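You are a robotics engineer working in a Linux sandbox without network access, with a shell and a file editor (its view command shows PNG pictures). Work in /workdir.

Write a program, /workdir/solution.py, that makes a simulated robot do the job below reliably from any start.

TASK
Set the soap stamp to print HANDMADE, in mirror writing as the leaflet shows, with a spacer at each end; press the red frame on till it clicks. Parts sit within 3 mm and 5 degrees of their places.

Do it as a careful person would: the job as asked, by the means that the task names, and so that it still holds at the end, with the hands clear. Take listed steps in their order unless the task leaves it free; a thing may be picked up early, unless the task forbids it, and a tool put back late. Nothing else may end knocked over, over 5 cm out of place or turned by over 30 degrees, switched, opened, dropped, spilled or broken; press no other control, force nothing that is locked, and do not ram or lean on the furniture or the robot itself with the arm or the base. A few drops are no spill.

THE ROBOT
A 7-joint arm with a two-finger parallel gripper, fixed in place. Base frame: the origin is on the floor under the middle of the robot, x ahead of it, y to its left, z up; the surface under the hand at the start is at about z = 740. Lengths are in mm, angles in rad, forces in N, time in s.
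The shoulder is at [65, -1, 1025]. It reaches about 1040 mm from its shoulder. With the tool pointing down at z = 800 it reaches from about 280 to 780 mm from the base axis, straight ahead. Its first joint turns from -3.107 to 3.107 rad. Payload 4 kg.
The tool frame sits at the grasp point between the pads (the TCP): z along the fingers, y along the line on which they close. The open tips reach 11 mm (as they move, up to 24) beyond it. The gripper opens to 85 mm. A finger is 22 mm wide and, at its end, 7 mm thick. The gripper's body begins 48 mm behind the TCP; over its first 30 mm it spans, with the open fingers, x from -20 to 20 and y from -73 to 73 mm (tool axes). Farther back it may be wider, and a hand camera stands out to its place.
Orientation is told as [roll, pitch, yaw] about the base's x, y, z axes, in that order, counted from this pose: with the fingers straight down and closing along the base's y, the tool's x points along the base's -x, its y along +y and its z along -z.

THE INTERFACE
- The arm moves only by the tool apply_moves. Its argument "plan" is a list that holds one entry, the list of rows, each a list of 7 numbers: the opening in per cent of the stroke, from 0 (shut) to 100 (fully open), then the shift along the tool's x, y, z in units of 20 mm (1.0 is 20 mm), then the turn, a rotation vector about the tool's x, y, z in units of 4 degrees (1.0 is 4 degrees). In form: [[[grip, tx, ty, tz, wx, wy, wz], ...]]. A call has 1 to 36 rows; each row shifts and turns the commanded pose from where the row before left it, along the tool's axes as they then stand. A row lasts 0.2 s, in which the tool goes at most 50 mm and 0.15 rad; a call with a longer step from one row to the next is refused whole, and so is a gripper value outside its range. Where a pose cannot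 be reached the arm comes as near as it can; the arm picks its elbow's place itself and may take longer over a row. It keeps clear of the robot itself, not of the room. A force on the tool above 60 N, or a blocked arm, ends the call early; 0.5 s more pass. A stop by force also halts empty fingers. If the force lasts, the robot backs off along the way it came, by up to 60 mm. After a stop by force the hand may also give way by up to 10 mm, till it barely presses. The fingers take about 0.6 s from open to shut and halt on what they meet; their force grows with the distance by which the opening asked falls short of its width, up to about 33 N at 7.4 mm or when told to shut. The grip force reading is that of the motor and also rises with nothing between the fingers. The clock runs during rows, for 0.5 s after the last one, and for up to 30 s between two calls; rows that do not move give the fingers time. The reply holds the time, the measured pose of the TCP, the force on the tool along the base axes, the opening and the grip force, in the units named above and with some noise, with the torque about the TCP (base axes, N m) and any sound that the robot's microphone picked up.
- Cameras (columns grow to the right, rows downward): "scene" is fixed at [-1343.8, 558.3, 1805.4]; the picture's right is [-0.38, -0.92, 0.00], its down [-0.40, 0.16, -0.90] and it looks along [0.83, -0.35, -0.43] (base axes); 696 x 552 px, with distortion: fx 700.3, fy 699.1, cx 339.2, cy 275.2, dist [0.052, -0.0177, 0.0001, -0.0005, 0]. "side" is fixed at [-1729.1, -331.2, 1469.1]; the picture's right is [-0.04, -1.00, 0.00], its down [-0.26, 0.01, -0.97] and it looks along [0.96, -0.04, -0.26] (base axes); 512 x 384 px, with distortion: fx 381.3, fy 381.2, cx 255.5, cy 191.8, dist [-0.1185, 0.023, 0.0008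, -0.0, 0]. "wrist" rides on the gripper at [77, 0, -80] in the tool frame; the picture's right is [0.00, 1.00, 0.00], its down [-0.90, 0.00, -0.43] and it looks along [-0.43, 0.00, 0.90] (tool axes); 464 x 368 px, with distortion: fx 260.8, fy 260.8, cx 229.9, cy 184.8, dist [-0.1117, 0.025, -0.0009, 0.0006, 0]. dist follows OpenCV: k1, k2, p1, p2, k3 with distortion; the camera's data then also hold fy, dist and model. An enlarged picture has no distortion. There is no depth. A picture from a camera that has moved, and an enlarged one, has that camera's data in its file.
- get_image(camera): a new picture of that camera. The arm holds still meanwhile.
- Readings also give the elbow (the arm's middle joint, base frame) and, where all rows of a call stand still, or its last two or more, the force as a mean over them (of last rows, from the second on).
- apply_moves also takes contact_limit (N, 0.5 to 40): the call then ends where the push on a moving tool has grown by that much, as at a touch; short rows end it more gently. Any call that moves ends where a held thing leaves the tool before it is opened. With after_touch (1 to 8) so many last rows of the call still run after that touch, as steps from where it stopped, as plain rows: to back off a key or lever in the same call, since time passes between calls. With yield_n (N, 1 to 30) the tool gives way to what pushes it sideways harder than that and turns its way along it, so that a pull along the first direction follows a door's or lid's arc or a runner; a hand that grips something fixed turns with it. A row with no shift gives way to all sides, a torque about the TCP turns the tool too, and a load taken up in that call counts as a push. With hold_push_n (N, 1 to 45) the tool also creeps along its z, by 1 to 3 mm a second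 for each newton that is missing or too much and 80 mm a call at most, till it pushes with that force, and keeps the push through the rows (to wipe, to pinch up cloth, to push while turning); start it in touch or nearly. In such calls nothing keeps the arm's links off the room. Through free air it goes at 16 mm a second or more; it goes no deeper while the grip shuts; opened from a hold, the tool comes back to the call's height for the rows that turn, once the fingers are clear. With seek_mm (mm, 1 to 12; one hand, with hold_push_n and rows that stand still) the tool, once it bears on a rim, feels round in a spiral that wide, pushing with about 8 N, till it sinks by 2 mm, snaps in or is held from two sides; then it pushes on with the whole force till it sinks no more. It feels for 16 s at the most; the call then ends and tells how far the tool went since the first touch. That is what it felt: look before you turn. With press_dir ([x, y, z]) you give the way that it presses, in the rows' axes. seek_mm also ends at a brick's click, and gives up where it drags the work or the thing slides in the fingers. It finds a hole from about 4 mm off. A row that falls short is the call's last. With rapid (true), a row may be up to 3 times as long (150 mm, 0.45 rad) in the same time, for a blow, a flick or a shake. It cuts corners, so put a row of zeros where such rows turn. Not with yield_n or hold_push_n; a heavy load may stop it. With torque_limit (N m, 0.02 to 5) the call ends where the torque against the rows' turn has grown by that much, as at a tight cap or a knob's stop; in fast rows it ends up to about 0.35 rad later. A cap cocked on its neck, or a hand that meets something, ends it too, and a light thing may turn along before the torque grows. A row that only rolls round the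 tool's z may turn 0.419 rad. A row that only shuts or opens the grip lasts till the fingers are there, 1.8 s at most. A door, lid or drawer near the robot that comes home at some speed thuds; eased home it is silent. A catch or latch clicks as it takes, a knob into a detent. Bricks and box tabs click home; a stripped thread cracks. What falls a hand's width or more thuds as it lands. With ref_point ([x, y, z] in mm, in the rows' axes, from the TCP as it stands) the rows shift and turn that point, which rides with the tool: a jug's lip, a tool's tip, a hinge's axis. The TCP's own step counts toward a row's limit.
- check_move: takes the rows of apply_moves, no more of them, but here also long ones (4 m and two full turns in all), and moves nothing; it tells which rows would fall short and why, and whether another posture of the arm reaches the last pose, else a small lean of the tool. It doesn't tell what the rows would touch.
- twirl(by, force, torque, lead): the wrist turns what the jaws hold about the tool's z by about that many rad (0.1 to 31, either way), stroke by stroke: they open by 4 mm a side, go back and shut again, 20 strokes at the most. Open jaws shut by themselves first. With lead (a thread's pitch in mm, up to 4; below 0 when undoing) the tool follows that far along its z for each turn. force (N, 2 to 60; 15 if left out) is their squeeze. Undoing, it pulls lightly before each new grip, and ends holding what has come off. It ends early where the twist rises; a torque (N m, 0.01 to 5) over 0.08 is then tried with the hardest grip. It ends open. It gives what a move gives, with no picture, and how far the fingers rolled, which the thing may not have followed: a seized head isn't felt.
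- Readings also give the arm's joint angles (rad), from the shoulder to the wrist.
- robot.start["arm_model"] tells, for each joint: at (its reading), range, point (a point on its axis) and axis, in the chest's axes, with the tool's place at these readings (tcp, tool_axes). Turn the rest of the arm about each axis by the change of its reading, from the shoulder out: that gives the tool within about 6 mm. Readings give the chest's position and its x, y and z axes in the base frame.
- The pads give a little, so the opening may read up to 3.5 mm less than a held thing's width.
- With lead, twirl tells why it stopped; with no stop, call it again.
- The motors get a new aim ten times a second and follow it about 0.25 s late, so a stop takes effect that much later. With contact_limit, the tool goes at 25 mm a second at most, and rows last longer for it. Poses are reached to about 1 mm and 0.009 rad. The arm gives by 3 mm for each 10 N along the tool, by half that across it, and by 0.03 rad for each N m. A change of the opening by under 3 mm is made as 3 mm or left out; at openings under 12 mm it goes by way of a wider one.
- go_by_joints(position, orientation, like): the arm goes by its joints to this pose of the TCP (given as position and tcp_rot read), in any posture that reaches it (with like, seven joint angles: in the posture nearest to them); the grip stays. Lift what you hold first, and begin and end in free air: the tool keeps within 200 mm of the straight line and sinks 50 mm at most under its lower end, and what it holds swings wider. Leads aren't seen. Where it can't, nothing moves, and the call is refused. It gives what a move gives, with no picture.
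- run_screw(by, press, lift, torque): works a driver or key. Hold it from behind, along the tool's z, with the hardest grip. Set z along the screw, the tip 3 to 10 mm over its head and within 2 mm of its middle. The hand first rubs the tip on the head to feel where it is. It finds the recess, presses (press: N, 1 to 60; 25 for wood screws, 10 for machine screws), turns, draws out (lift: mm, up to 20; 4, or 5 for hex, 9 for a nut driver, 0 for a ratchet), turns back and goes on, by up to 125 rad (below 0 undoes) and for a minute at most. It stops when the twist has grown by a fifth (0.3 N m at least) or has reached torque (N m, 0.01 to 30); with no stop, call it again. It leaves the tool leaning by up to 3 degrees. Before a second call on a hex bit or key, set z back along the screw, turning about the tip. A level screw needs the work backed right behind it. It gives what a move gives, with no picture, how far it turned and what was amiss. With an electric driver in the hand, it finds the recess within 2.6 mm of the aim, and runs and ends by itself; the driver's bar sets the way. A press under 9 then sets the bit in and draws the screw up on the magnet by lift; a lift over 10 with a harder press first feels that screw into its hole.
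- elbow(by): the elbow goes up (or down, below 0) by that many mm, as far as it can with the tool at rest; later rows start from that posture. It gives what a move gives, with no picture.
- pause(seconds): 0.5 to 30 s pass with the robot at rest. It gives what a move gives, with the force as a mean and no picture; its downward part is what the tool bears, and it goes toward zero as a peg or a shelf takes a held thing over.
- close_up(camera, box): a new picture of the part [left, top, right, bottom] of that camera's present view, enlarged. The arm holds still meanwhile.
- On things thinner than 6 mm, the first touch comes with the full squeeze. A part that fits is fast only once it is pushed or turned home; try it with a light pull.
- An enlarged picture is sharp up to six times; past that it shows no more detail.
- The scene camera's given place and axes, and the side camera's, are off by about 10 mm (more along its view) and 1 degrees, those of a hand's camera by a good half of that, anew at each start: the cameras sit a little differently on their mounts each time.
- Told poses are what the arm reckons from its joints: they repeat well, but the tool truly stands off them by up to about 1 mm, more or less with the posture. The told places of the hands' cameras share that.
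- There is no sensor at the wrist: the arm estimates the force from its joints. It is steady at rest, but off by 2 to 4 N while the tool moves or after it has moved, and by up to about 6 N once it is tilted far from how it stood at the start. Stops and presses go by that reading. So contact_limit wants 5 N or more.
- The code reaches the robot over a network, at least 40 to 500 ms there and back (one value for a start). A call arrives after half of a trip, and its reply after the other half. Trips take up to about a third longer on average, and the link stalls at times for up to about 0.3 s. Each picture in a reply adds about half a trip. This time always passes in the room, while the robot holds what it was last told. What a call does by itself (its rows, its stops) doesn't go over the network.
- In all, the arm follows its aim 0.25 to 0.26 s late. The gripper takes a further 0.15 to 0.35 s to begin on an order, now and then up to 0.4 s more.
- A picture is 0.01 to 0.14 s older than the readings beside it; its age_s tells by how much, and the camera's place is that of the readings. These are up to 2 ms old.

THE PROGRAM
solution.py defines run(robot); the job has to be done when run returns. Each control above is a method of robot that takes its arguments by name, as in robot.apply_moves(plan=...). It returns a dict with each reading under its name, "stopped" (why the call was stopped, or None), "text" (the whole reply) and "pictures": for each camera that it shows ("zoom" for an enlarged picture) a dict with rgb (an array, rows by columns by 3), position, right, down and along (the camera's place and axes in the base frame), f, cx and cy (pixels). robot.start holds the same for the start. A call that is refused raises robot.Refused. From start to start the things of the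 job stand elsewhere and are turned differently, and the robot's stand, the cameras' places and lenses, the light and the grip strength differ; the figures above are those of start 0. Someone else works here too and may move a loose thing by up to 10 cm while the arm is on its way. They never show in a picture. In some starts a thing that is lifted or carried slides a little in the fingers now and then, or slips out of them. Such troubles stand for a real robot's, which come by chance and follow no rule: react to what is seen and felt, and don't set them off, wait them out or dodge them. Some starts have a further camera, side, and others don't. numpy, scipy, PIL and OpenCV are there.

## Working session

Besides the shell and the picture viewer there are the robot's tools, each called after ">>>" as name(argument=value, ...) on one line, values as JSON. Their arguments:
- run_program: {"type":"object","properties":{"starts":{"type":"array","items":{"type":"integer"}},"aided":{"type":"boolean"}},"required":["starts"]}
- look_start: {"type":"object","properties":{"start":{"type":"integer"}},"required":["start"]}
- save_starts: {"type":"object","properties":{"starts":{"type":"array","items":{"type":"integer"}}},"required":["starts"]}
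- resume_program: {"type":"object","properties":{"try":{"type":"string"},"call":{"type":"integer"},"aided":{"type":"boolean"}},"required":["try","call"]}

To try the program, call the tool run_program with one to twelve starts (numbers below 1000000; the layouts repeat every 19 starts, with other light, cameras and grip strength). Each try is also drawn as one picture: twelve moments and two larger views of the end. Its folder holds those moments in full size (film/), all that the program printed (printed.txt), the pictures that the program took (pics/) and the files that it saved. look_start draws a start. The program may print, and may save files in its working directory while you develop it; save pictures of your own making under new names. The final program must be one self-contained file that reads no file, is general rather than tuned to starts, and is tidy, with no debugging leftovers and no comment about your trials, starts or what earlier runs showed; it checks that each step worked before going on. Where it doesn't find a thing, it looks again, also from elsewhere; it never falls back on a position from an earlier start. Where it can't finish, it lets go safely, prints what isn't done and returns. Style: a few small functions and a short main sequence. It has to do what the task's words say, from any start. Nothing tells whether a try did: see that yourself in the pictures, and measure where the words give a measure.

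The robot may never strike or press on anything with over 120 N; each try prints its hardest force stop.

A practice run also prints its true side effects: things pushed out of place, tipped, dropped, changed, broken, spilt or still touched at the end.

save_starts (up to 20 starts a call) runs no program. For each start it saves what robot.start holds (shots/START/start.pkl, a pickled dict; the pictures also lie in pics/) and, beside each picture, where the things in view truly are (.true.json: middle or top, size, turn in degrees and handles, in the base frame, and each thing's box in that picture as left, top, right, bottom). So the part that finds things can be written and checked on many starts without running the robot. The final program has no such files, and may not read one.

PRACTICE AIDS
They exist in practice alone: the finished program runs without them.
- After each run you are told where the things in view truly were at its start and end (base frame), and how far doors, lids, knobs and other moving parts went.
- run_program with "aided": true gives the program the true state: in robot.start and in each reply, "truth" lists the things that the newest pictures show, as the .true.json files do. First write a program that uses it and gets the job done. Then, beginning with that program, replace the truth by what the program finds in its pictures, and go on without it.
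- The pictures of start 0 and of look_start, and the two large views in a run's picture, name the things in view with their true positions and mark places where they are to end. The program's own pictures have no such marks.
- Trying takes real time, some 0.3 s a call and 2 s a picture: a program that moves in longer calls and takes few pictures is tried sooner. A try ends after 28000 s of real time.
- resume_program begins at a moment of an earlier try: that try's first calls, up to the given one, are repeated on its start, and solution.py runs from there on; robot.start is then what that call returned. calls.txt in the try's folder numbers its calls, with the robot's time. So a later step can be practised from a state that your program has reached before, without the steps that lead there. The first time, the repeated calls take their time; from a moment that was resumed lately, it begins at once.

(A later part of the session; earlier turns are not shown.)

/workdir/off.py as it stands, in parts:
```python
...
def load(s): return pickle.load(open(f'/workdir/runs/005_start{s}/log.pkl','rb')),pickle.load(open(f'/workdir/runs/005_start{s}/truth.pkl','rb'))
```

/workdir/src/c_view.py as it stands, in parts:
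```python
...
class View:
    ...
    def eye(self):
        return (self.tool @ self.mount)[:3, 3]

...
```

```bash
cd /workdir && grep -a -v "settle\|best_spot" runs/022_start39/dbg.txt | cut -c1-260 | sed -n 1,90p
```

```text
[0] > do_job   real 0
[1]   move 12  [ 445.7  293.2 1016.9] miss [-65.27 -59.95 -16.9   -0.33   0.14  -9.3 ] F [-2.8, -1.8, 0.8] w 85.2 t 3.4 q [89 81 53 96 65] EXTRA ['out of reach, approached as far as the arm can: row 9 (row 9']
[3] < find_stamp   = [515.15 282.5  764.     0.     0.   -56.77]
[4]   move 3  [ 447.2  294.6 1011.9] miss [ -4.39 -21.4  -57.9   -0.17  -0.01   6.96] F [-2.2, -1.7, 3.0] w 85.2 t 7.0 q [89 81 53 96 66] EXTRA ['out of reach, approached as far as the arm can: row 1 (row 1']
[6]   move 6  [515.6 283.5 833.8] miss [ 0.07  1.09  0.2  -0.23  0.23 -0.08] F [-2.5, -1.7, -1.5] w 85.2 t 9.9 q [99 86 69 83 74]
[8]   move 8  [538.4 245.  886.1] miss [ 0.29 -0.03  0.17 -0.27  0.11 -0.06] F [-3.0, 0.0, 0.4] w 85.2 t 13.2 q [92 80 54 81 63]
[10]   move 7  [514.2 285.3 886.5] miss [-39.2    0.67  13.9   -0.2   18.8    0.2 ] F [-1.2, -2.3, 1.8] w 85.2 t 16.0 q [91 83 70 92 43] EXTRA ['out of reach, approached as far as the arm can: row 4 (row 4']
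[12]   move 9  [515.5 281.8 834.1] miss [-0.46  0.64 -0.1   0.    0.    0.16] F [-1.6, -3.2, 3.1] w 85.2 t 19.7 q [100  86  68  82 -16]
[14]   move 13  [515.  281.5 834. ] miss [0.34 0.96 0.   0.29 0.11 0.01] F [-0.6, -2.1, 0.8] w 85.2 t 23.9 q [ 106   87   63   77 -103]
[16]   move 5  [576.7 248.1 954. ] miss [ 0.5   1.29  0.    0.29 -0.   -0.05] F [-3.4, -1.2, -0.2] w 85.2 t 26.7 q [102  67  57  92 -87]
[18]   move 5  [551.6 272.4 944. ] miss [ 97.81 -25.64 -30.     0.17  -0.03 -21.74] F [-2.5, 0.6, 1.0] w 85.2 t 29.1 q [  95   71   63   94 -103] EXTRA ['out of reach, approached as far as the arm can: row 2 (row 2']
[20]   move 21  [551.6 222.5 913.2] miss [-0.21 -0.69  0.8   0.    0.11 -0.17] F [-1.1, -1.8, 0.0] w 85.2 t 35.1 q [ 83  80  73 100  52]
[22]   move 5  [518.5 280.3 812.9] miss [ 0.07  0.36  0.07  0.23  0.06 -0.05] F [-0.6, -1.6, 1.4] w 25.7 t 38.9 q [89 87 79 92 42]
[23]   move 4 7 [518.8 280.2 801.6] miss [-0.18  0.5   0.37  0.23  0.06 -0.05] F [-2.2, -2.4, 0.3] w 25.7 t 41.0 q [90 87 80 91 41]
[24]   move 13 7 [518.7 280.3 788. ] miss [-0.03  0.53 -0.03  0.11  0.06 -0.05] F [-1.5, -1.6, 2.0] w 25.7 t 44.7 q [91 88 81 89 41]
[25]   move 4  [518.9 280.4 787.9] miss [-0.05  0.78 -5.93 -0.    0.   -0.05] F [-3.6, -3.2, 11.8] w 26.0 t 46.6 q [91 87 81 89 41]
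[26]   move 10  [517.8 280.1 887.5] miss [ 0.29 -0.31  0.47  0.11  0.11 -0.05] F [-1.4, -1.1, -2.9] w 25.7 t 49.6 q [85 82 74 97 44]
[26] < feel_height   = True
[26] FELT 763.5 seen 763.5717746413667
[26] < calibrate   = None
[26] MOUNT [ 2.01  1.56  5.23 -0.04 -0.35  0.51] [518.23 280.04 763.5    0.     0.   -57.34]
[26] > review   real 41
[27]   move 3  [536.  253.3 923. ] miss [-0.1   0.53  0.5  -0.23  0.17 -0.05] F [-3.2, -2.6, -0.2] w 85.2 t 51.7 q [ 83  79  72 100  49]
[28] < find_strays   v28 = False
[28] > set_block   real 44
[29]   move 3  [527.9 269.9 999.6] miss [-0.07  0.13 -0.1  -0.11  0.   -0.01] F [-1.1, -0.9, 0.6] w 85.2 t 54.4 q [ 87  70  62 102  51]
[31] < read_block v31 [640.93 190.8  743.     0.     0.     0.  ] 9 = (M [641.93 191.55 743.     0.     0.   -51.  ])
[32] < read_block v32 [600.93 154.8  743.     0.     0.     0.  ] 9 = (N [600.38 156.85 743.     0.     0.   -51.  ])
[33]   move 5  [526.3 272.2 999.4] miss [-137.11  -17.8     0.1    -0.11   -0.01   14.64] F [-1.4, -0.8, -0.2] w 85.2 t 60.0 q [95 70 56 97 54] EXTRA ['out of reach, approached as far as the arm can: row 1 (row 1']
[35]   move 5  [581.6 139.6 999.2] miss [-0.03 -0.11  0.3  -0.12  0.52  0.12] F [-2.9, -0.5, 0.2] w 85.2 t 63.3 q [95 70 56 97 54]
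[37] < read_block v37 [695.51 126.76 743.     0.     0.     0.  ] 9 = (E [696.76 127.51 743.     0.     0.   -51.  ])
[38] < read_block v38 [721.51  92.76 743.     0.     0.     0.  ] 9 = (A [724.31  95.21 743.     0.     0.   -51.  ])
[39] < read_block v39 [657.51  90.76 743.     0.     0.     0.  ] 9 = (D [655.46  92.56 743.     0.     0.   -48.  ])
[40] < read_block v40 [665.51 156.76 743.     0.     0.     0.  ] 9 = (L [669.51 159.26 743.     0.     0.   -51.  ])
[41] < read_block v41 [683.51  58.76 743.     0.     0.     0.  ] 9 = (H [682.71  60.51 743.     0.     0.   131.  ])
[42] < read_block v42 [631.51 126.76 743.     0.     0.     0.  ] 9 = (T [628.21 124.51 743.     0.     0.   -48.  ])
[43]   move 12  [464.8 290.3 998.8] miss [-205.28  -86.16    0.7    -0.11   -0.02   24.32] F [-0.7, -3.1, -0.9] w 85.2 t 75.8 q [92 80 54 94 49] EXTRA ['out of reach, approached as far as the arm can: row 6 (row 6']
[45]   move 10  [601.1  -0.1 999. ] miss [-0.    1.    0.5   0.29  0.34  0.07] F [-2.6, -1.7, -0.1] w 85.2 t 79.8 q [95 70 56 97 54]
[47] < read_block v47 [748.08  61.73 743.     0.     0.     0.  ] 9 = (D [752.08  63.73 743.     0.     0.   -51.  ])
[48] < read_block v48 [706.08  25.73 743.     0.     0.     0.  ] 9 = (A [710.83  28.43 743.     0.     0.   -51.  ])
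[49]   move 18  [ 368.3  303.6 1000.7] miss [-219.09 -166.88   -1.2    -0.08   -0.14   31.41] F [-1.3, -2.2, -0.2] w 85.2 t 87.2 q [94 93 44 85 49] EXTRA ['out of reach, approached as far as the arm can: row 10 (row ']
[51] < read_block v51 [390.77 423.49 743.     0.     0.     0.  ] 9 = (spacer [392.09 424.58 743.     0.     0.   -36.17])
[51] < find_block   spacer = (spacer [392.09 424.58 743.     0.     0.   -36.17])
[51] > pick   spacer [392.09 424.58 743.     0.     0.   -36.17] real 91
[52]   move 6  [369.4 303.5 999.9] miss [ -12.14 -111.14 -135.4    -0.23   -0.02   10.41] F [-2.2, -2.2, -0.6] w 26.4 t 91.8 q [94 93 44 84 49] EXTRA ['out of reach, approached as far as the arm can: row 1 (row 1']
[52] MISHAP pick the hand did not get where it should [369.4 303.5 999.9]
[52] > tidy_up   real 93
[53]   move 8  [ 369.5  303.4 1078.7] miss [-0.14  0.    0.4  -0.17  0.11 -0.06] F [1.3, -4.4, -1.0] w 26.4 t 95.3 q [92 82 39 95 54]
[54]   move 10  [ 458.8  -34.1 1077.5] miss [ 0.57  0.26  1.6  -0.15  0.1  -0.05] F [-2.9, -1.0, -0.3] w 26.4 t 99.0 q [ 74  88  47 102  90]
[54] > review   real 102
[55]   move 10  [534.6 252.9 925. ] miss [ 0.55 -1.16 -1.5   0.23 -0.23 -0.35] F [-1.4, -3.3, 2.0] w 85.2 t 106.5 q [117  79  45  78  64]
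[56] < find_strays   v56 = False
[57]   move 5  [390.8 280.6 923.8] miss [ 0.67 -0.77 -0.3  -0.    0.   -0.21] F [-1.2, -1.4, -0.7] w 85.2 t 110.3 q [110 101  42  69  57]
[58] > set_block   real 110
[59]   move 5  [399.2 298.  937. ] miss [-28.99 -89.43  62.5   -0.     0.11   0.32] F [-3.0, -1.6, -0.6] w 85.2 t 112.8 q [92 97 56 85 45] EXTRA ['out of reach, approached as far as the arm can: row 1 (row 1']
[61] < read_block v61 [391.02 424.28 743.     0.     0.     0.  ] 9 = (spacer [391.85 424.22 743.     0.     0.   -33.31])
[61] < find_block   spacer = (spacer [391.85 424.22 743.     0.     0.   -33.31])
[61] > pick   spacer [391.85 424.22 743.     0.     0.   -33.31] real 114
[62]   move 5  [400.3 299.5 936.1] miss [-34.55 -99.59 -71.6   -0.57   0.46  11.5 ] F [-2.2, -1.9, -0.6] w 25.7 t 117.2 q [93 97 55 83 46] EXTRA ['out of reach, approached as far as the arm can: row 1 (row 1']
[62] MISHAP pick the hand did not get where it should [400.3 299.5 936.1]
[62] > tidy_up   real 116
[63]   move 13  [ 400.9  299.6 1055.7] miss [-0.57  0.28 23.4  -0.   -0.12  0.51] F [-2.5, -2.3, -1.6] w 25.7 t 120.5 q [89 82 46 96 54] EXTRA ['out of reach, approached as far as the arm can: row 11 (row ']
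[64]   move 3  [ 402.9  299.2 1080.3] miss [-1.68  1.15 -1.2  -0.52  0.11  0.4 ] F [-0.1, -1.9, -1.5] w 25.7 t 122.2 q [94 79 41 95 59]
[65]   move 10  [ 459.6  -35.1 1078.9] miss [-0.71  0.14  0.2   0.08  0.1  -0.17] F [-2.3, -0.3, 0.1] w 25.7 t 125.2 q [ 74  88  47 103  91]
[65] > review   real 124
[66]   move 10  [535.  251.4 922.6] miss [-0.77 -1.4   0.9  -0.11  0.   -0.32] F [-2.1, -1.6, 0.6] w 85.2 t 132.6 q [118  79  44  77  64]
[67] < find_strays   v67 = False
[68]   move 4  [420.7 274.4 923.1] miss [-0.32 -1.28  0.4   0.11 -0.17 -0.27] F [-0.3, -2.6, -1.5] w 85.2 t 135.4 q [113  97  42  70  58]
[69] > set_block   real 130
[70]   move 5  [426.1 297.1 940.2] miss [-48.65 -71.05  59.3    0.11   0.12   2.9 ] F [-2.2, -2.7, -0.6] w 85.2 t 137.8 q [90 92 58 89 45] EXTRA ['out of reach, approached as far as the arm can: row 1 (row 1']
[72]   move 7  [426.3 298.4 940.6] miss [-167.89  -98.39   58.9    -0.28   -0.04   17.78] F [-1.8, -3.1, -0.5] w 85.2 t 140.0 q [91 92 58 88 45] EXTRA ['out of reach, approached as far as the arm can: row 1 (row 1']
[74]   move 5  [527.2 269.8 999.7] miss [ 0.19 -0.53 -0.2  -0.   -0.11 -0.24] F [-3.7, -1.6, -0.3] w 85.2 t 143.9 q [93 70 58 98 53]
[76]   move 12  [524.1 272.3 999.7] miss [-377.69 -156.79   -0.2     0.04   -0.11   44.76] F [-1.2, -2.6, -0.8] w 85.2 t 146.4 q [95 71 56 97 54] EXTRA ['out of reach, approached as far as the arm can: row 1 (row 1']
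[78]   move 5  [582.1 139.7 998.9] miss [-0.07  0.4   0.6   0.06  0.46  0.11] F [-1.0, -0.9, 0.4] w 85.2 t 149.4 q [95 70 56 97 54]
[80]   move 18  [ 368.9  304.5 1000.5] miss [-308.8  -235.4    -1.     -0.7     0.16   44.52] F [-1.1, -2.0, 0.2] w 85.2 t 153.0 q [88 94 49 89 46] EXTRA ['out of reach, approached as far as the arm can: row 8 (row 8']
[82] < read_block v82 [391.1  423.01 743.     0.     0.     0.  ] 9 = (spacer [392.57 423.97 743.     0.     0.   -36.29])
[82] < find_block   spacer = (spacer [392.57 423.97 743.     0.     0.   -36.29])
[82] > pick   spacer [392.57 423.97 743.     0.     0.   -36.29] real 151
[83]   move 6  [370.  305.6 998.5] miss [ -10.86 -108.77 -134.     -0.65    0.24    8.24] F [-1.6, -1.1, -1.5] w 26.4 t 157.5 q [94 94 44 84 50] EXTRA ['out of reach, approached as far as the arm can: row 1 (row 1']
[83] MISHAP pick the hand did not get where it should [370.  305.6 998.5]
[83] > tidy_up   real 153
[84]   move 8  [ 369.1  305.4 1079. ] miss [ 0.5  -0.77  0.09 -0.63  0.23  0.  ] F [-0.4, -1.7, -1.0] w 26.4 t 160.9 q [97 83 35 91 60]
[85]   move 10  [ 459.9  -34.5 1078.1] miss [-0.51  0.76  1.01 -0.08  0.08  0.  ] F [0.2, -2.3, 1.0] w 26.4 t 164.7 q [ 77  88  44 100  95]
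[85] > review   real 162
[86]   move 10  [535.3 251.4 923.6] miss [-0.98 -1.28 -0.1  -0.   -0.29 -0.23] F [-1.8, -1.5, 1.0] w 85.2 t 172.0 q [117  79  45  77  64]
[87] < find_strays   v87 = False
[88]   move 5  [391.6 281.2 922.6] miss [-0.54 -1.76  0.9  -0.   -0.   -0.18] F [-1.8, -2.4, -0.2] w 85.2 t 175.1 q [109 101  43  69  56]
[89] > set_block   real 170
[90]   move 5  [401.  298.1 936.8] miss [-30.19 -88.09  62.7   -0.     0.23   0.32] F [-1.5, -4.6, -0.3] w 85.2 t 177.5 q [93 96 55 84 46] EXTRA ['out of reach, approached as far as the arm can: row 1 (row 1']
[92] < read_block v92 [392.35 424.79 743.     0.     0.     0.  ] 9 = (spacer [392.2  424.39 743.     0.     0.   -33.26])
```

View /workdir/runs/022_start39/film.png

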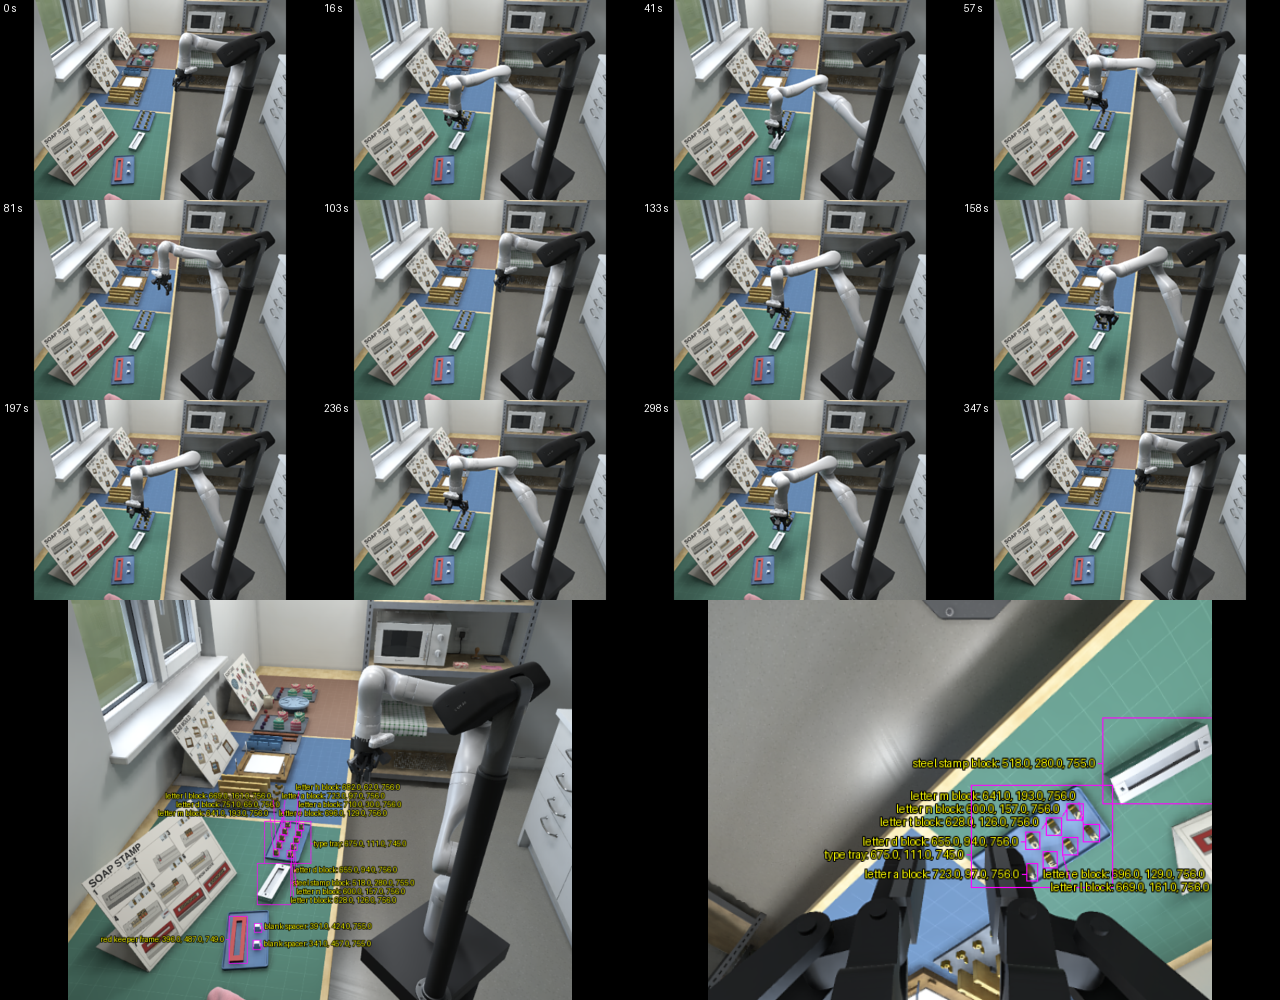

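```bash
cd /workdir && python3 - <<'E'
import pickle, numpy as np
np.set_printoptions(precision=1, suppress=True, linewidth=200)
R=pickle.load(open('runs/022_start39/rec.pkl','rb'))
M=[r for r in R if r[0]=='move']
for m in M[:24]:
    r=m[6]; print(m[1], np.array(r['position']), np.degrees(r['joint angles']), r['elbow'])
print(M[0][6]['text'])
print([m for m in M if m[1]==52][0][6]['text'])
E
cat runs/022_start39/calls.txt | head -5
```

```text
1 [ 445.7  293.2 1016.9] [175.4 -52.3  89.1  81.   52.8  96.   65.5] [389.1, -14.8, 1286.8]
4 [ 447.2  294.6 1011.9] [175.6 -52.7  89.4  81.2  53.2  95.6  65.9] [391.0, -14.0, 1284.9]
6 [515.6 283.5 833.8] [174.6 -69.6  99.2  86.1  68.7  82.5  74.3] [452.1, -24.0, 1177.0]
8 [538.4 245.  886.1] [160.7 -71.4  92.5  79.6  53.5  81.3  63. ] [438.0, -120.0, 1164.9]
10 [514.2 285.3 886.5] [175.6 -69.   91.   82.9  70.   92.4  43.1] [450.1, -17.9, 1181.1]
12 [515.5 281.8 834.1] [174.8 -68.7 100.5  86.1  67.8  81.7 -15.6] [449.0, -23.0, 1183.2]
14 [515.  281.5 834. ] [ 175.3  -64.8  106.2   86.6   63.3   76.6 -103.3] [438.2, -16.8, 1208.9]
16 [576.7 248.1 954. ] [174.1 -58.9 102.   67.5  57.   91.6 -86.9] [416.0, -24.0, 1247.9]
18 [551.6 272.4 944. ] [ 175.4  -62.7   94.6   71.4   62.7   94.3 -103.3] [431.1, -17.0, 1223.1]
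20 [551.6 222.5 913.2] [168.3 -71.6  83.1  79.6  72.8  99.7  51.5] [451.0, -70.1, 1163.9]
22 [518.5 280.3 812.9] [174.2 -79.5  89.2  86.6  79.4  91.5  41.7] [472.1, -30.1, 1108.0]
23 [518.8 280.2 801.6] [174.1 -80.4  89.9  87.   80.2  90.7  41.5] [473.1, -30.9, 1101.9]
24 [518.7 280.3 788. ] [174.1 -81.4  90.9  87.6  81.3  89.5  41.1] [474.0, -31.2, 1093.9]
25 [518.9 280.4 787.9] [174.1 -81.4  90.9  87.5  81.3  89.5  41.2] [474.0, -31.2, 1093.9]
26 [517.8 280.1 887.5] [174.7 -73.   85.2  82.3  73.5  96.8  44. ] [459.8, -26.1, 1154.0]
27 [536.  253.3 923. ] [171.9 -70.8  82.5  79.1  72.2 100.3  48.7] [453.0, -45.1, 1169.0]
29 [527.9 269.9 999.6] [175.3 -60.2  87.4  70.3  62.4 101.7  50.8] [422.0, -18.1, 1239.1]
33 [526.3 272.2 999.4] [175.5 -55.8  95.1  70.4  56.1  96.7  54.1] [404.1, -15.2, 1265.9]
35 [581.6 139.6 999.2] [159.9 -56.   95.   70.3  55.9  96.6  54. ] [388.0, -106.9, 1265.0]
43 [464.8 290.3 998.8] [175.3 -53.4  92.   80.3  53.7  94.   49.4] [393.8, -15.0, 1280.9]
45 [601.1  -0.1 999. ] [145.4 -56.2  95.1  69.6  56.1  97.2  54.2] [351.9, -185.8, 1263.8]
49 [ 368.3  303.6 1000.7] [175.7 -43.4  94.3  93.3  43.6  84.6  48.7] [344.0, -9.1, 1335.0]
52 [369.4 303.5 999.9] [175.5 -43.5  94.3  93.4  43.7  84.4  48.7] [345.2, -9.8, 1335.2]
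53 [ 369.5  303.4 1078.7] [175.8 -38.7  91.6  82.4  39.   94.6  53.7] [317.9, -7.1, 1357.1]
time: 3.4
position: [445.7, 293.2, 1016.9]
tcp_rot: [0.006, 0.002, -0.623]
wrist_force: [-2.8, -1.8, 0.8]
wrist_torque: [0.17, -0.5, 0.08]
width: 85.2
gripper_force: 0.1
joint angles: [3.061, -0.913, 1.555, 1.414, 0.922, 1.676, 1.143]
elbow: [389.1, -14.8, 1286.8]
out of reach, approached as far as the arm can: row 9 (row 9: joint 1 at its end (1 is at the shoulder); short by 13.0 mm and 0.017 rad)
joints allow a turn about the tool's z of: [4.189, -1.92]
chest position: [0.1, -0.1, 1024.8]
chest axes: [[1.0, 0.0, 0.0], [0.0, 1.0, 0.0], [0.0, 0.0, 1.0]]
time: 91.8
position: [369.4, 303.5, 999.9]
tcp_rot: [0.004, 0.0, -0.813]
wrist_force: [-2.2, -2.2, -0.6]
wrist_torque: [0.26, -0.53, -0.02]
width: 26.4
gripper_force: 0.0
joint angles: [3.063, -0.759, 1.646, 1.63, 0.763, 1.473, 0.85]
elbow: [345.2, -9.8, 1335.2]
out of reach, approached as far as the arm can: row 1 (row 1: joint 1 at its end (1 is at the shoulder); short by 34.0 mm and 0.035 rad)
joints allow a turn about the tool's z of: [3.84, -2.269]
chest position: [0.1, -0.1, 1024.8]
chest axes: [[1.0, 0.0, 0.0], [0.0, 1.0, 0.0], [0.0, 0.0, 1.0]]
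1 3.4 s apply_moves
2 4.0 s close_up
3 5.3 s close_up
4 7.0 s apply_moves
5 7.4 s close_up
```

>>> save_starts(starts=[39,20,22,24,26,28,30,32,34,36,38,40,41,42,43,44,45,46,47,48])

```text
shots/39: start.pkl, pics/000_scene.true.json, pics/000_wrist.true.json, pics/000_side.true.json
shots/20: start.pkl, pics/000_scene.true.json, pics/000_wrist.true.json, pics/000_side.true.json
shots/22: start.pkl, pics/000_scene.true.json, pics/000_wrist.true.json, pics/000_side.true.json
shots/24: start.pkl, pics/000_scene.true.json, pics/000_wrist.true.json, pics/000_side.true.json
shots/26: start.pkl, pics/000_scene.true.json, pics/000_wrist.true.json, pics/000_side.true.json
shots/28: start.pkl, pics/000_scene.true.json, pics/000_wrist.true.json, pics/000_side.true.json
shots/30: start.pkl, pics/000_scene.true.json, pics/000_wrist.true.json, pics/000_side.true.json
shots/32: start.pkl, pics/000_scene.true.json, pics/000_wrist.true.json, pics/000_side.true.json
shots/34: start.pkl, pics/000_scene.true.json, pics/000_wrist.true.json, pics/000_side.true.json
shots/36: start.pkl, pics/000_scene.true.json, pics/000_wrist.true.json, pics/000_side.true.json
shots/38: start.pkl, pics/000_scene.true.json, pics/000_wrist.true.json, pics/000_side.true.json
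shots/40: start.pkl, pics/000_scene.true.json, pics/000_wrist.true.json, pics/000_side.true.json
shots/41: start.pkl, pics/000_scene.true.json, pics/000_wrist.true.json, pics/000_side.true.json
shots/42: start.pkl, pics/000_scene.true.json, pics/000_wrist.true.json, pics/000_side.true.json
shots/43: start.pkl, pics/000_scene.true.json, pics/000_wrist.true.json, pics/000_side.true.json
shots/44: start.pkl, pics/000_scene.true.json, pics/000_wrist.true.json, pics/000_side.true.json
shots/45: start.pkl, pics/000_scene.true.json, pics/000_wrist.true.json, pics/000_side.true.json
shots/46: start.pkl, pics/000_scene.true.json, pics/000_wrist.true.json, pics/000_side.true.json
shots/47: start.pkl, pics/000_scene.true.json, pics/000_wrist.true.json, pics/000_side.true.json
shots/48: start.pkl, pics/000_scene.true.json, pics/000_wrist.true.json, pics/000_side.true.json
```

```bash
cd /workdir && cat > st.py <<'E'
import pickle, numpy as np, os, json, sys
np.set_printoptions(precision=0, suppress=True, linewidth=200)
for s in sorted(int(d) for d in os.listdir('shots')):
    if len(sys.argv) > 1 and s < int(sys.argv[1]): continue
    r=pickle.load(open(f'shots/{s}/start.pkl','rb'))
    T={}
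    for f in os.listdir(f'shots/{s}/pics'):
        if f.endswith('true.json'):
            t=json.load(open(f'shots/{s}/pics/{f}'))
            for e in (t if isinstance(t,list) else t.get('things',[])): T.setdefault(e['name'],e)
    def w(n):
        if n not in T: return '   --   '
        p=np.array(T[n].get('middle') or T[n].get('top'))[:2]-(65,0); return '%4.0f@%3.0f'%(np.hypot(*p), np.degrees(np.arctan2(p[1],p[0])))
    print(s, s%19, np.array(r['position']), np.degrees(r['tcp_rot']), np.degrees(r['joint angles']), w('steel stamp block'), w('type tray'), w('red keeper frame'))
E
python3 st.py; python3 - <<'E'
import pickle
r=pickle.load(open('/workdir/shots/39/start.pkl','rb')); print(r['arm_model']); print([k for k in r])
E
```

```text
{'at': [2.13646, -0.75573, 1.37864, 1.53624, 0.75049, 1.72596, 2.45777], 'range': [[-3.05433, 3.05433], [-2.19911, 2.19911], [-3.05433, 3.05433], [0.03491, 2.53073], [-3.05433, 3.05433], [-2.04204, 2.04204], [-3.05433, 3.05433]], 'point': [[60.0, 0.0, -128.4], [64.5, 2.9, 0.0], [147.2, -115.5, 153.1], [221.1, -234.1, 310.5], [377.4, -101.1, 347.3], [458.5, -35.0, 363.9], [458.6, -34.7, 196.4]], 'axis': [[0.0, 0.0, 1.0], [-0.8443, -0.5359, 0.0], [-0.3676, 0.579, -0.7278], [-0.5441, 0.5007, 0.6732], [-0.7665, -0.623, -0.1561], [-0.6307, 0.776, -0.0005], [-0.0016, -0.0006, 1.0]], 'slides': [False, False, False, False, False, False, False], 'tcp': [458.8, -34.6, 54.4], 'tool_axes': [[-1.0, 0.0014, -0.0016], [0.0014, 1.0, 0.0006], [0.0016, 0.0006, -1.0]]}
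['stopped', 'text', 'time', 'position', 'tcp_rot', 'wrist_force', 'wrist_torque', 'width', 'gripper_force', 'joint angles', 'elbow', 'chest position', 'chest axes', 'pictures', 'arm_model']Traceback (most recent call last):
  File "/workdir/st.py", line 14, in <module>
    print(s, s%19, np.array(r['position']), np.degrees(r['tcp_rot']), np.degrees(r['joint angles']), w('steel stamp block'), w('type tray'), w('red keeper frame'))
                                                                                                     ~^^^^^^^^^^^^^^^^^^^^^
  File "/workdir/st.py", line 13, in w
    p=np.array(T[n].get('middle') or T[n].get('top'))[:2]-(65,0); return '%4.0f@%3.0f'%(np.hypot(*p), np.degrees(np.arctan2(p[1],p[0])))
      ~~~~~~~~~~~~~~~~~~~~~~~~~~~~~~~~~~~~~~~~~~~~~~~^^^^
IndexError: too many indices for array: array is 0-dimensional, but 1 were indexed
```

```bash
cd /workdir && head -c 600 shots/39/pics/000_wrist.true.json
```

```text
{"time_s": 0.0, "things": [{"name": "steel stamp block", "centre": [518.0, 280.0, 755.0], "size": [160.0, 52.0, 31.0], "yaw": 123.0, "tilt": 0, "foot_top_z": [740.0, 771.0], "box": [364, 109, 467, 188]}, {"name": "letter e block", "centre": [696.0, 129.0, 756.0], "size": [12.0, 20.0, 24.0], "yaw": -49.0, "tilt": 0, "foot_top_z": [744.0, 768.0], "box": [308, 231, 322, 247]}, {"name": "letter d block", "centre": [655.0, 94.0, 756.0], "size": [12.0, 20.0, 24.0], "yaw": -49.0, "tilt": 0, "foot_top_z": [744.0, 768.0], "box": [293, 214, 306, 230]}, {"name": "letter a block", "centre": [710.0, 30.0, 
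```

```bash
cd /workdir && sed -i "s/T\[n\].get('middle') or T\[n\].get('top')/T[n]['centre']/" st.py && python3 st.py
```

```text
0 0 [ 149.  435. 1059.] [0. 0. 0.] [ 75.  19.  -5.  81.   2.  80. 100.]  523@ 52    --     531@ 72
1 1 [ 485.  141. 1018.] [ 0. -0.  0.] [-12.  27. -47.  85.  21.  76. 143.]  533@ 32  620@ 10  589@ 56
2 2 [ 308.  301. 1006.] [0. 0. 0.] [ 45.  14.  -6.  98.   2.  68. 128.]  582@ 44  622@ 22  602@ 65
3 3 [ 444.  288. 1074.] [0. 0. 0.] [ 31.  24. -10.  71.   4.  85. 140.]  620@ 43  634@ 21  621@ 69
4 4 [ 372.  271. 1016.] [0. 0. 0.] [ 31.  17. -13.  93.   4.  71. 135.]  530@ 45  546@ 12  543@ 68
5 5 [ 460.   28. 1073.] [ 0. -0.  0.] [-45.  40. -93.  86.  41.  95. 135.]  589@ 36  628@ 11  582@ 60
6 6 [ 136.  351. 1088.] [0. 0. 0.] [ 77.   6.  -0.  92.   0.  82. 102.]  551@ 47    --     584@ 71
7 7 [ 270.  372. 1080.] [0. 0. 0.] [ 59.  16.  -1.  81.   0.  83. 119.]  515@ 39    --     590@ 60
8 8 [ 209.  410. 1029.] [0. 0. 0.] [ 69.  19.  -1.  87.   1.  74. 110.]  669@ 54    --     734@ 71
9 9 [ 538.   73. 1017.] [0. 0. 0.] [-22.  35. -55.  78.  28.  81. 148.]  534@ 43  601@ 15  614@ 64
10 10 [ 413.  186. 1000.] [0. 0. 0.] [ -1.  19. -38.  97.  12.  68. 140.]  548@ 46  565@ 20  589@ 64
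11 11 [ 460.    7. 1084.] [ 0. -0. -0.] [-48.  38. -92.  84.  39.  96. 140.]  631@ 42    --     661@ 65
12 12 [ 327.  324. 1089.] [ 0. -0.  0.] [ 50.  15.  -0.  81.   0.  84. 130.]  622@ 51    --     721@ 69
13 13 [ 449.  100. 1044.] [0. 0. 0.] [-29.  25. -64.  90.  23.  79. 143.]  639@ 45  662@ 23  681@ 62
14 14 [130. 444. 991.] [0. 0. 0.] [79. 22. -2. 89.  1. 69. 98.]  589@ 53    --     681@ 74
15 15 [ 318.  307. 1056.] [0. 0. 0.] [ 47.  13.  -4.  90.   1.  77. 129.]  599@ 44    --     612@ 66
16 16 [ 249.  413. 1018.] [0. 0. 0.] [ 65.  21.  -0.  85.   0.  73. 115.]  543@ 53  542@ 30  672@ 74
17 17 [181. 406. 997.] [0. 0. 0.] [ 73.  18.  -0.  94.   0.  68. 107.]  580@ 34    --     638@ 59
18 18 [ 288.  359. 1066.] [ 0. -0.  0.] [ 57.  16.  -1.  84.   0.  80. 122.]  533@ 44    --     640@ 68
20 1 [ 489. -142.  987.] [0. 0. 0.] [  11.   26.   44.   91.  -19.   71. -144.]  533@ 32  620@ 10  589@ 56
22 3 [ 317.  334. 1055.] [ 0.  0. -0.] [ 51.  16.  -2.  86.   1.  78. 127.]  620@ 43    --     621@ 69
24 5 [ 148.  405. 1024.] [ 0. -0.  0.] [ 75.  16.  -3.  92.   1.  72. 101.]  589@ 36    --     582@ 60
26 7 [484. 145. 988.] [ 0. -0. -0.] [-11.  29. -47.  89.  22.  71. 141.]  515@ 39  593@ 15  590@ 60
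28 9 [ 459.  -20. 1034.] [0. 0. 0.] [126. -52.  74.  95.  50.  99. 131.]  534@ 43  601@ 15  614@ 64
30 11 [ 460.    4. 1023.] [ 0. -0. -0.] [127. -42.  86.  96.  42.  88. 136.]  631@ 42  668@ 23  661@ 65
32 13 [ 485.  244. 1003.] [-0.  0. -0.] [ 17.  29. -22.  79.  11.  74. 141.]  639@ 45  662@ 23  681@ 62
34 15 [ 495.   67. 1004.] [ 0.  0. -0.] [-25.  29. -53.  89.  23.  74. 149.]  599@ 44  622@ 22  612@ 66
36 17 [ 449.  101. 1074.] [0. 0. 0.] [-30.  25. -67.  85.  23.  85. 143.]  580@ 34  665@ 14  638@ 59
38 0 [ 478.  257. 1050.] [0. 0. 0.] [ 17.  28. -24.  72.  11.  82. 140.]  523@ 52  529@ 23  531@ 72
39 1 [ 459.  -35. 1079.] [ 0. -0. -0.] [122. -43.  79.  88.  43.  99. 141.]  533@ 32  620@ 10  589@ 56
40 2 [ 281.  364. 1067.] [0. 0. 0.] [ 55.  16.  -5.  84.   1.  80. 120.]  582@ 44    --     602@ 65
41 3 [ 472.  105. 1093.] [0. 0. 0.] [-27.  29. -69.  78.  27.  91. 141.]  620@ 43  634@ 21  621@ 69
42 4 [ 317.  273. 1058.] [0. 0. 0.] [ 46.   9.  -0.  94.   0.  77. 133.]  530@ 45    --     543@ 68
43 5 [ 534. -101.  990.] [0. 0. 0.] [  15.   30.   44.   84.  -21.   75. -149.]  589@ 36  628@ 11  582@ 60
44 6 [ 253.  384. 1076.] [0. 0. 0.] [ 60.  17.  -5.  81.   1.  82. 116.]  551@ 47    --     584@ 71
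45 7 [ 318.  293. 1084.] [0. 0. 0.] [ 49.  11.   1.  87.  -0.  82. 132.]  515@ 39    --     590@ 60
46 8 [ 493.   34. 1007.] [0. 0. 0.] [-30.  28. -54.  89.  23.  74. 154.]  669@ 54  628@ 31  734@ 71
47 9 [398. 349. 994.] [ 0. -0.  0.] [ 44.  27.  -2.  82.   1.  72. 133.]  534@ 43    --     614@ 64
48 10 [ 296.  352. 1056.] [0. 0. 0.] [ 55.  16.  -1.  86.   0.  78. 124.]  548@ 46    --     589@ 64
```

```bash
cd /workdir && cat > fk.py <<'E'
import pickle, numpy as np, os
from scipy.spatial.transform import Rotation as Ro
np.set_printoptions(precision=0, suppress=True, linewidth=200)
def fk(m,q):
    T=np.eye(4); pts=[]
    for a,p,ax,v in zip(m['at'],m['point'],m['axis'],q):
        pts.append(T[:3,:3]@p+T[:3,3])
        R=Ro.from_rotvec(np.array(ax)*(v-a)).as_matrix(); S=np.eye(4); S[:3,:3]=R; S[:3,3]=p-R@p; T=T@S
    return np.array(pts+[T[:3,:3]@m['tcp']+T[:3,3]])+(0,0,1025)
if __name__=='__main__':
  for s in (39,28,30,20,43,5,11,0,14,46):
    r=pickle.load(open(f'shots/{s}/start.pkl','rb')); m=r['arm_model']; q0=np.array(r['joint angles'])
    b=np.arctan2(r['position'][1], r['position'][0]-60)
    for name,q1 in (('here',b),('45',np.radians(45))):
        goal=np.r_[q1,np.radians([15,0,88,0,77,90])]
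        P=np.array([fk(m,q0+(goal-q0)*t) for t in np.linspace(0,1,41)])
        t=P[:,-1]; d=t[-1]-t[0]; u=np.clip((t-t[0])@d/(d@d),0,1); dev=np.linalg.norm(t-t[0]-u[:,None]*d,axis=1).max()
        rad=np.hypot(t[:,0]-60,t[:,1])
        print(s,name,'end',t[-1],'dev %.0f'%dev,'z',np.array([t[:,2].min(),t[:,2].max()]),'rad',np.array([rad.min(),rad.max()]),'elbow z max %.0f'%P[:,3,2].max())
E
python3 fk.py
```

```text
39 here end [ 474.  -35. 1051.] dev 149 z [1051. 1215.] rad [338. 415.] elbow z max 1446
39 45 end [ 353.  295. 1051.] dev 151 z [1051. 1215.] rad [338. 415.] elbow z max 1446
28 here end [ 475.  -20. 1051.] dev 182 z [1034. 1209.] rad [325. 415.] elbow z max 1446
28 45 end [ 353.  295. 1051.] dev 174 z [1034. 1209.] rad [325. 415.] elbow z max 1446
30 here end [ 475.    5. 1051.] dev 150 z [1023. 1187.] rad [352. 415.] elbow z max 1446
30 45 end [ 353.  294. 1051.] dev 153 z [1023. 1187.] rad [352. 415.] elbow z max 1446
20 here end [ 454. -129. 1051.] dev 7 z [ 988. 1051.] rad [415. 452.] elbow z max 1431
20 45 end [ 353.  295. 1051.] dev 64 z [ 988. 1051.] rad [415. 452.] elbow z max 1431
43 here end [ 467.  -85. 1051.] dev 9 z [ 991. 1051.] rad [415. 484.] elbow z max 1431
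43 45 end [ 353.  295. 1051.] dev 55 z [ 991. 1051.] rad [415. 484.] elbow z max 1431
5 here end [ 474.   30. 1051.] dev 52 z [1013. 1073.] rad [386. 415.] elbow z max 1431
5 45 end [ 353.  295. 1051.] dev 47 z [1013. 1073.] rad [386. 415.] elbow z max 1431
11 here end [ 475.    8. 1051.] dev 44 z [1021. 1084.] rad [390. 415.] elbow z max 1431
11 45 end [ 353.  295. 1051.] dev 45 z [1021. 1084.] rad [390. 415.] elbow z max 1431
0 here end [ 142.  407. 1051.] dev 0 z [1051. 1059.] rad [415. 444.] elbow z max 1431
0 45 end [ 353.  295. 1051.] dev 18 z [1051. 1059.] rad [415. 444.] elbow z max 1431
14 here end [ 124.  410. 1051.] dev 1 z [ 992. 1051.] rad [415. 449.] elbow z max 1431
14 45 end [ 353.  295. 1051.] dev 22 z [ 992. 1051.] rad [415. 449.] elbow z max 1431
46 here end [ 474.   34. 1051.] dev 11 z [1005. 1051.] rad [415. 434.] elbow z max 1431
46 45 end [ 353.  295. 1051.] dev 26 z [1005. 1051.] rad [415. 434.] elbow z max 1431
```

```bash
cd /workdir && cat > fk2.py <<'E'
from fk import *
from scipy.optimize import least_squares
for s in (39,28,30):
    r=pickle.load(open(f'shots/{s}/start.pkl','rb')); m=r['arm_model']; q0=np.array(r['joint angles'])
    for rad0,z in ((415,1050),(415,1120),(415,1200),(350,1050),(350,1120),(350,1200),(500,1120)):
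        mk=lambda v: np.r_[np.pi/4,v[0],0,v[1],0,np.pi-v[0]-v[1],np.pi/2]
        def f(v):
            t=fk(m,mk(v))[-1]; return [np.hypot(t[0]-60,t[1])-rad0,t[2]-z]
        goal=mk(least_squares(f,[0.3,1.5]).x)
        P=np.array([fk(m,q0+(goal-q0)*t) for t in np.linspace(0,1,41)])
        t=P[:,-1]; d=t[-1]-t[0]; u=np.clip((t-t[0])@d/(d@d),0,1); dev=np.linalg.norm(t-t[0]-u[:,None]*d,axis=1).max()
        rad=np.hypot(t[:,0]-60,t[:,1])
        print(s,rad0,z,np.degrees(goal),'dev %.0f'%dev,'z',np.array([t[:,2].min(),t[:,2].max()]),'rad',np.array([rad.min(),rad.max()]))
E
python3 fk2.py
```

```text
39 415 1050 [45. 15.  0. 88.  0. 77. 90.] dev 150 z [1050. 1214.] rad [338. 415.]
39 415 1120 [45. 14.  0. 77.  0. 89. 90.] dev 149 z [1079. 1242.] rad [328. 415.]
39 415 1200 [ 45.  15.   0.  60.   0. 104.  90.] dev 152 z [1079. 1284.] rad [316. 415.]
39 350 1050 [45.  6.  0. 99.  0. 75. 90.] dev 127 z [1050. 1191.] rad [317. 400.]
39 350 1120 [45.  5.  0. 88.  0. 87. 90.] dev 124 z [1079. 1218.] rad [306. 400.]
39 350 1200 [ 45.   6.   0.  72.   0. 102.  90.] dev 125 z [1079. 1260.] rad [294. 400.]
39 500 1120 [45. 26.  0. 59.  0. 95. 90.] dev 189 z [1079. 1279.] rad [346. 500.]
28 415 1050 [45. 15.  0. 88.  0. 77. 90.] dev 174 z [1034. 1208.] rad [325. 415.]
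28 415 1120 [45. 14.  0. 77.  0. 89. 90.] dev 173 z [1034. 1238.] rad [315. 415.]
28 415 1200 [ 45.  15.   0.  60.   0. 104.  90.] dev 176 z [1034. 1283.] rad [303. 415.]
28 350 1050 [45.  6.  0. 99.  0. 75. 90.] dev 148 z [1034. 1184.] rad [304. 400.]
28 350 1120 [45.  5.  0. 88.  0. 87. 90.] dev 146 z [1034. 1214.] rad [293. 400.]
28 350 1200 [ 45.   6.   0.  72.   0. 102.  90.] dev 148 z [1034. 1258.] rad [281. 400.]
28 500 1120 [45. 26.  0. 59.  0. 95. 90.] dev 215 z [1034. 1277.] rad [335. 500.]
30 415 1050 [45. 15.  0. 88.  0. 77. 90.] dev 153 z [1023. 1186.] rad [352. 415.]
30 415 1120 [45. 14.  0. 77.  0. 89. 90.] dev 151 z [1023. 1218.] rad [344. 415.]
30 415 1200 [ 45.  15.   0.  60.   0. 104.  90.] dev 152 z [1023. 1265.] rad [335. 415.]
30 350 1050 [45.  6.  0. 99.  0. 75. 90.] dev 128 z [1023. 1162.] rad [327. 400.]
30 350 1120 [45.  5.  0. 88.  0. 87. 90.] dev 125 z [1023. 1194.] rad [318. 400.]
30 350 1200 [ 45.   6.   0.  72.   0. 102.  90.] dev 125 z [1023. 1242.] rad [309. 400.]
30 500 1120 [45. 26.  0. 59.  0. 95. 90.] dev 192 z [1023. 1257.] rad [367. 500.]
```

>>> save_starts(starts=[49,50,51,52,53,54,55,56,57,58,59,60,61,62,63,64,65,66,67,68])

```text
shots/49: start.pkl, pics/000_scene.true.json, pics/000_wrist.true.json, pics/000_side.true.json
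shots/50: start.pkl, pics/000_scene.true.json, pics/000_wrist.true.json, pics/000_side.true.json
shots/51: start.pkl, pics/000_scene.true.json, pics/000_wrist.true.json, pics/000_side.true.json
shots/52: start.pkl, pics/000_scene.true.json, pics/000_wrist.true.json, pics/000_side.true.json
shots/53: start.pkl, pics/000_scene.true.json, pics/000_wrist.true.json, pics/000_side.true.json
shots/54: start.pkl, pics/000_scene.true.json, pics/000_wrist.true.json, pics/000_side.true.json
shots/55: start.pkl, pics/000_scene.true.json, pics/000_wrist.true.json, pics/000_side.true.json
shots/56: start.pkl, pics/000_scene.true.json, pics/000_wrist.true.json, pics/000_side.true.json
shots/57: start.pkl, pics/000_scene.true.json, pics/000_wrist.true.json, pics/000_side.true.json
shots/58: start.pkl, pics/000_scene.true.json, pics/000_wrist.true.json, pics/000_side.true.json
shots/59: start.pkl, pics/000_scene.true.json, pics/000_wrist.true.json, pics/000_side.true.json
shots/60: start.pkl, pics/000_scene.true.json, pics/000_wrist.true.json, pics/000_side.true.json
shots/61: start.pkl, pics/000_scene.true.json, pics/000_wrist.true.json, pics/000_side.true.json
shots/62: start.pkl, pics/000_scene.true.json, pics/000_wrist.true.json, pics/000_side.true.json
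shots/63: start.pkl, pics/000_scene.true.json, pics/000_wrist.true.json, pics/000_side.true.json
shots/64: start.pkl, pics/000_scene.true.json, pics/000_wrist.true.json, pics/000_side.true.json
shots/65: start.pkl, pics/000_scene.true.json, pics/000_wrist.true.json, pics/000_side.true.json
shots/66: start.pkl, pics/000_scene.true.json, pics/000_wrist.true.json, pics/000_side.true.json
shots/67: start.pkl, pics/000_scene.true.json, pics/000_wrist.true.json, pics/000_side.true.json
shots/68: start.pkl, pics/000_scene.true.json, pics/000_wrist.true.json, pics/000_side.true.json
```

>>> save_starts(starts=[69,70,71,72,73,74,75,76,77,78,79,80,81,82,83,84,85,86,87,88])

```text
shots/69: start.pkl, pics/000_scene.true.json, pics/000_wrist.true.json, pics/000_side.true.json
shots/70: start.pkl, pics/000_scene.true.json, pics/000_wrist.true.json, pics/000_side.true.json
shots/71: start.pkl, pics/000_scene.true.json, pics/000_wrist.true.json, pics/000_side.true.json
shots/72: start.pkl, pics/000_scene.true.json, pics/000_wrist.true.json, pics/000_side.true.json
shots/73: start.pkl, pics/000_scene.true.json, pics/000_wrist.true.json, pics/000_side.true.json
shots/74: start.pkl, pics/000_scene.true.json, pics/000_wrist.true.json, pics/000_side.true.json
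shots/75: start.pkl, pics/000_scene.true.json, pics/000_wrist.true.json, pics/000_side.true.json
shots/76: start.pkl, pics/000_scene.true.json, pics/000_wrist.true.json, pics/000_side.true.json
shots/77: start.pkl, pics/000_scene.true.json, pics/000_wrist.true.json, pics/000_side.true.json
shots/78: start.pkl, pics/000_scene.true.json, pics/000_wrist.true.json, pics/000_side.true.json
shots/79: start.pkl, pics/000_scene.true.json, pics/000_wrist.true.json, pics/000_side.true.json
shots/80: start.pkl, pics/000_scene.true.json, pics/000_wrist.true.json, pics/000_side.true.json
shots/81: start.pkl, pics/000_scene.true.json, pics/000_wrist.true.json, pics/000_side.true.json
shots/82: start.pkl, pics/000_scene.true.json, pics/000_wrist.true.json, pics/000_side.true.json
shots/83: start.pkl, pics/000_scene.true.json, pics/000_wrist.true.json, pics/000_side.true.json
shots/84: start.pkl, pics/000_scene.true.json, pics/000_wrist.true.json, pics/000_side.true.json
shots/85: start.pkl, pics/000_scene.true.json, pics/000_wrist.true.json, pics/000_side.true.json
shots/86: start.pkl, pics/000_scene.true.json, pics/000_wrist.true.json, pics/000_side.true.json
shots/87: start.pkl, pics/000_scene.true.json, pics/000_wrist.true.json, pics/000_side.true.json
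shots/88: start.pkl, pics/000_scene.true.json, pics/000_wrist.true.json, pics/000_side.true.json
```

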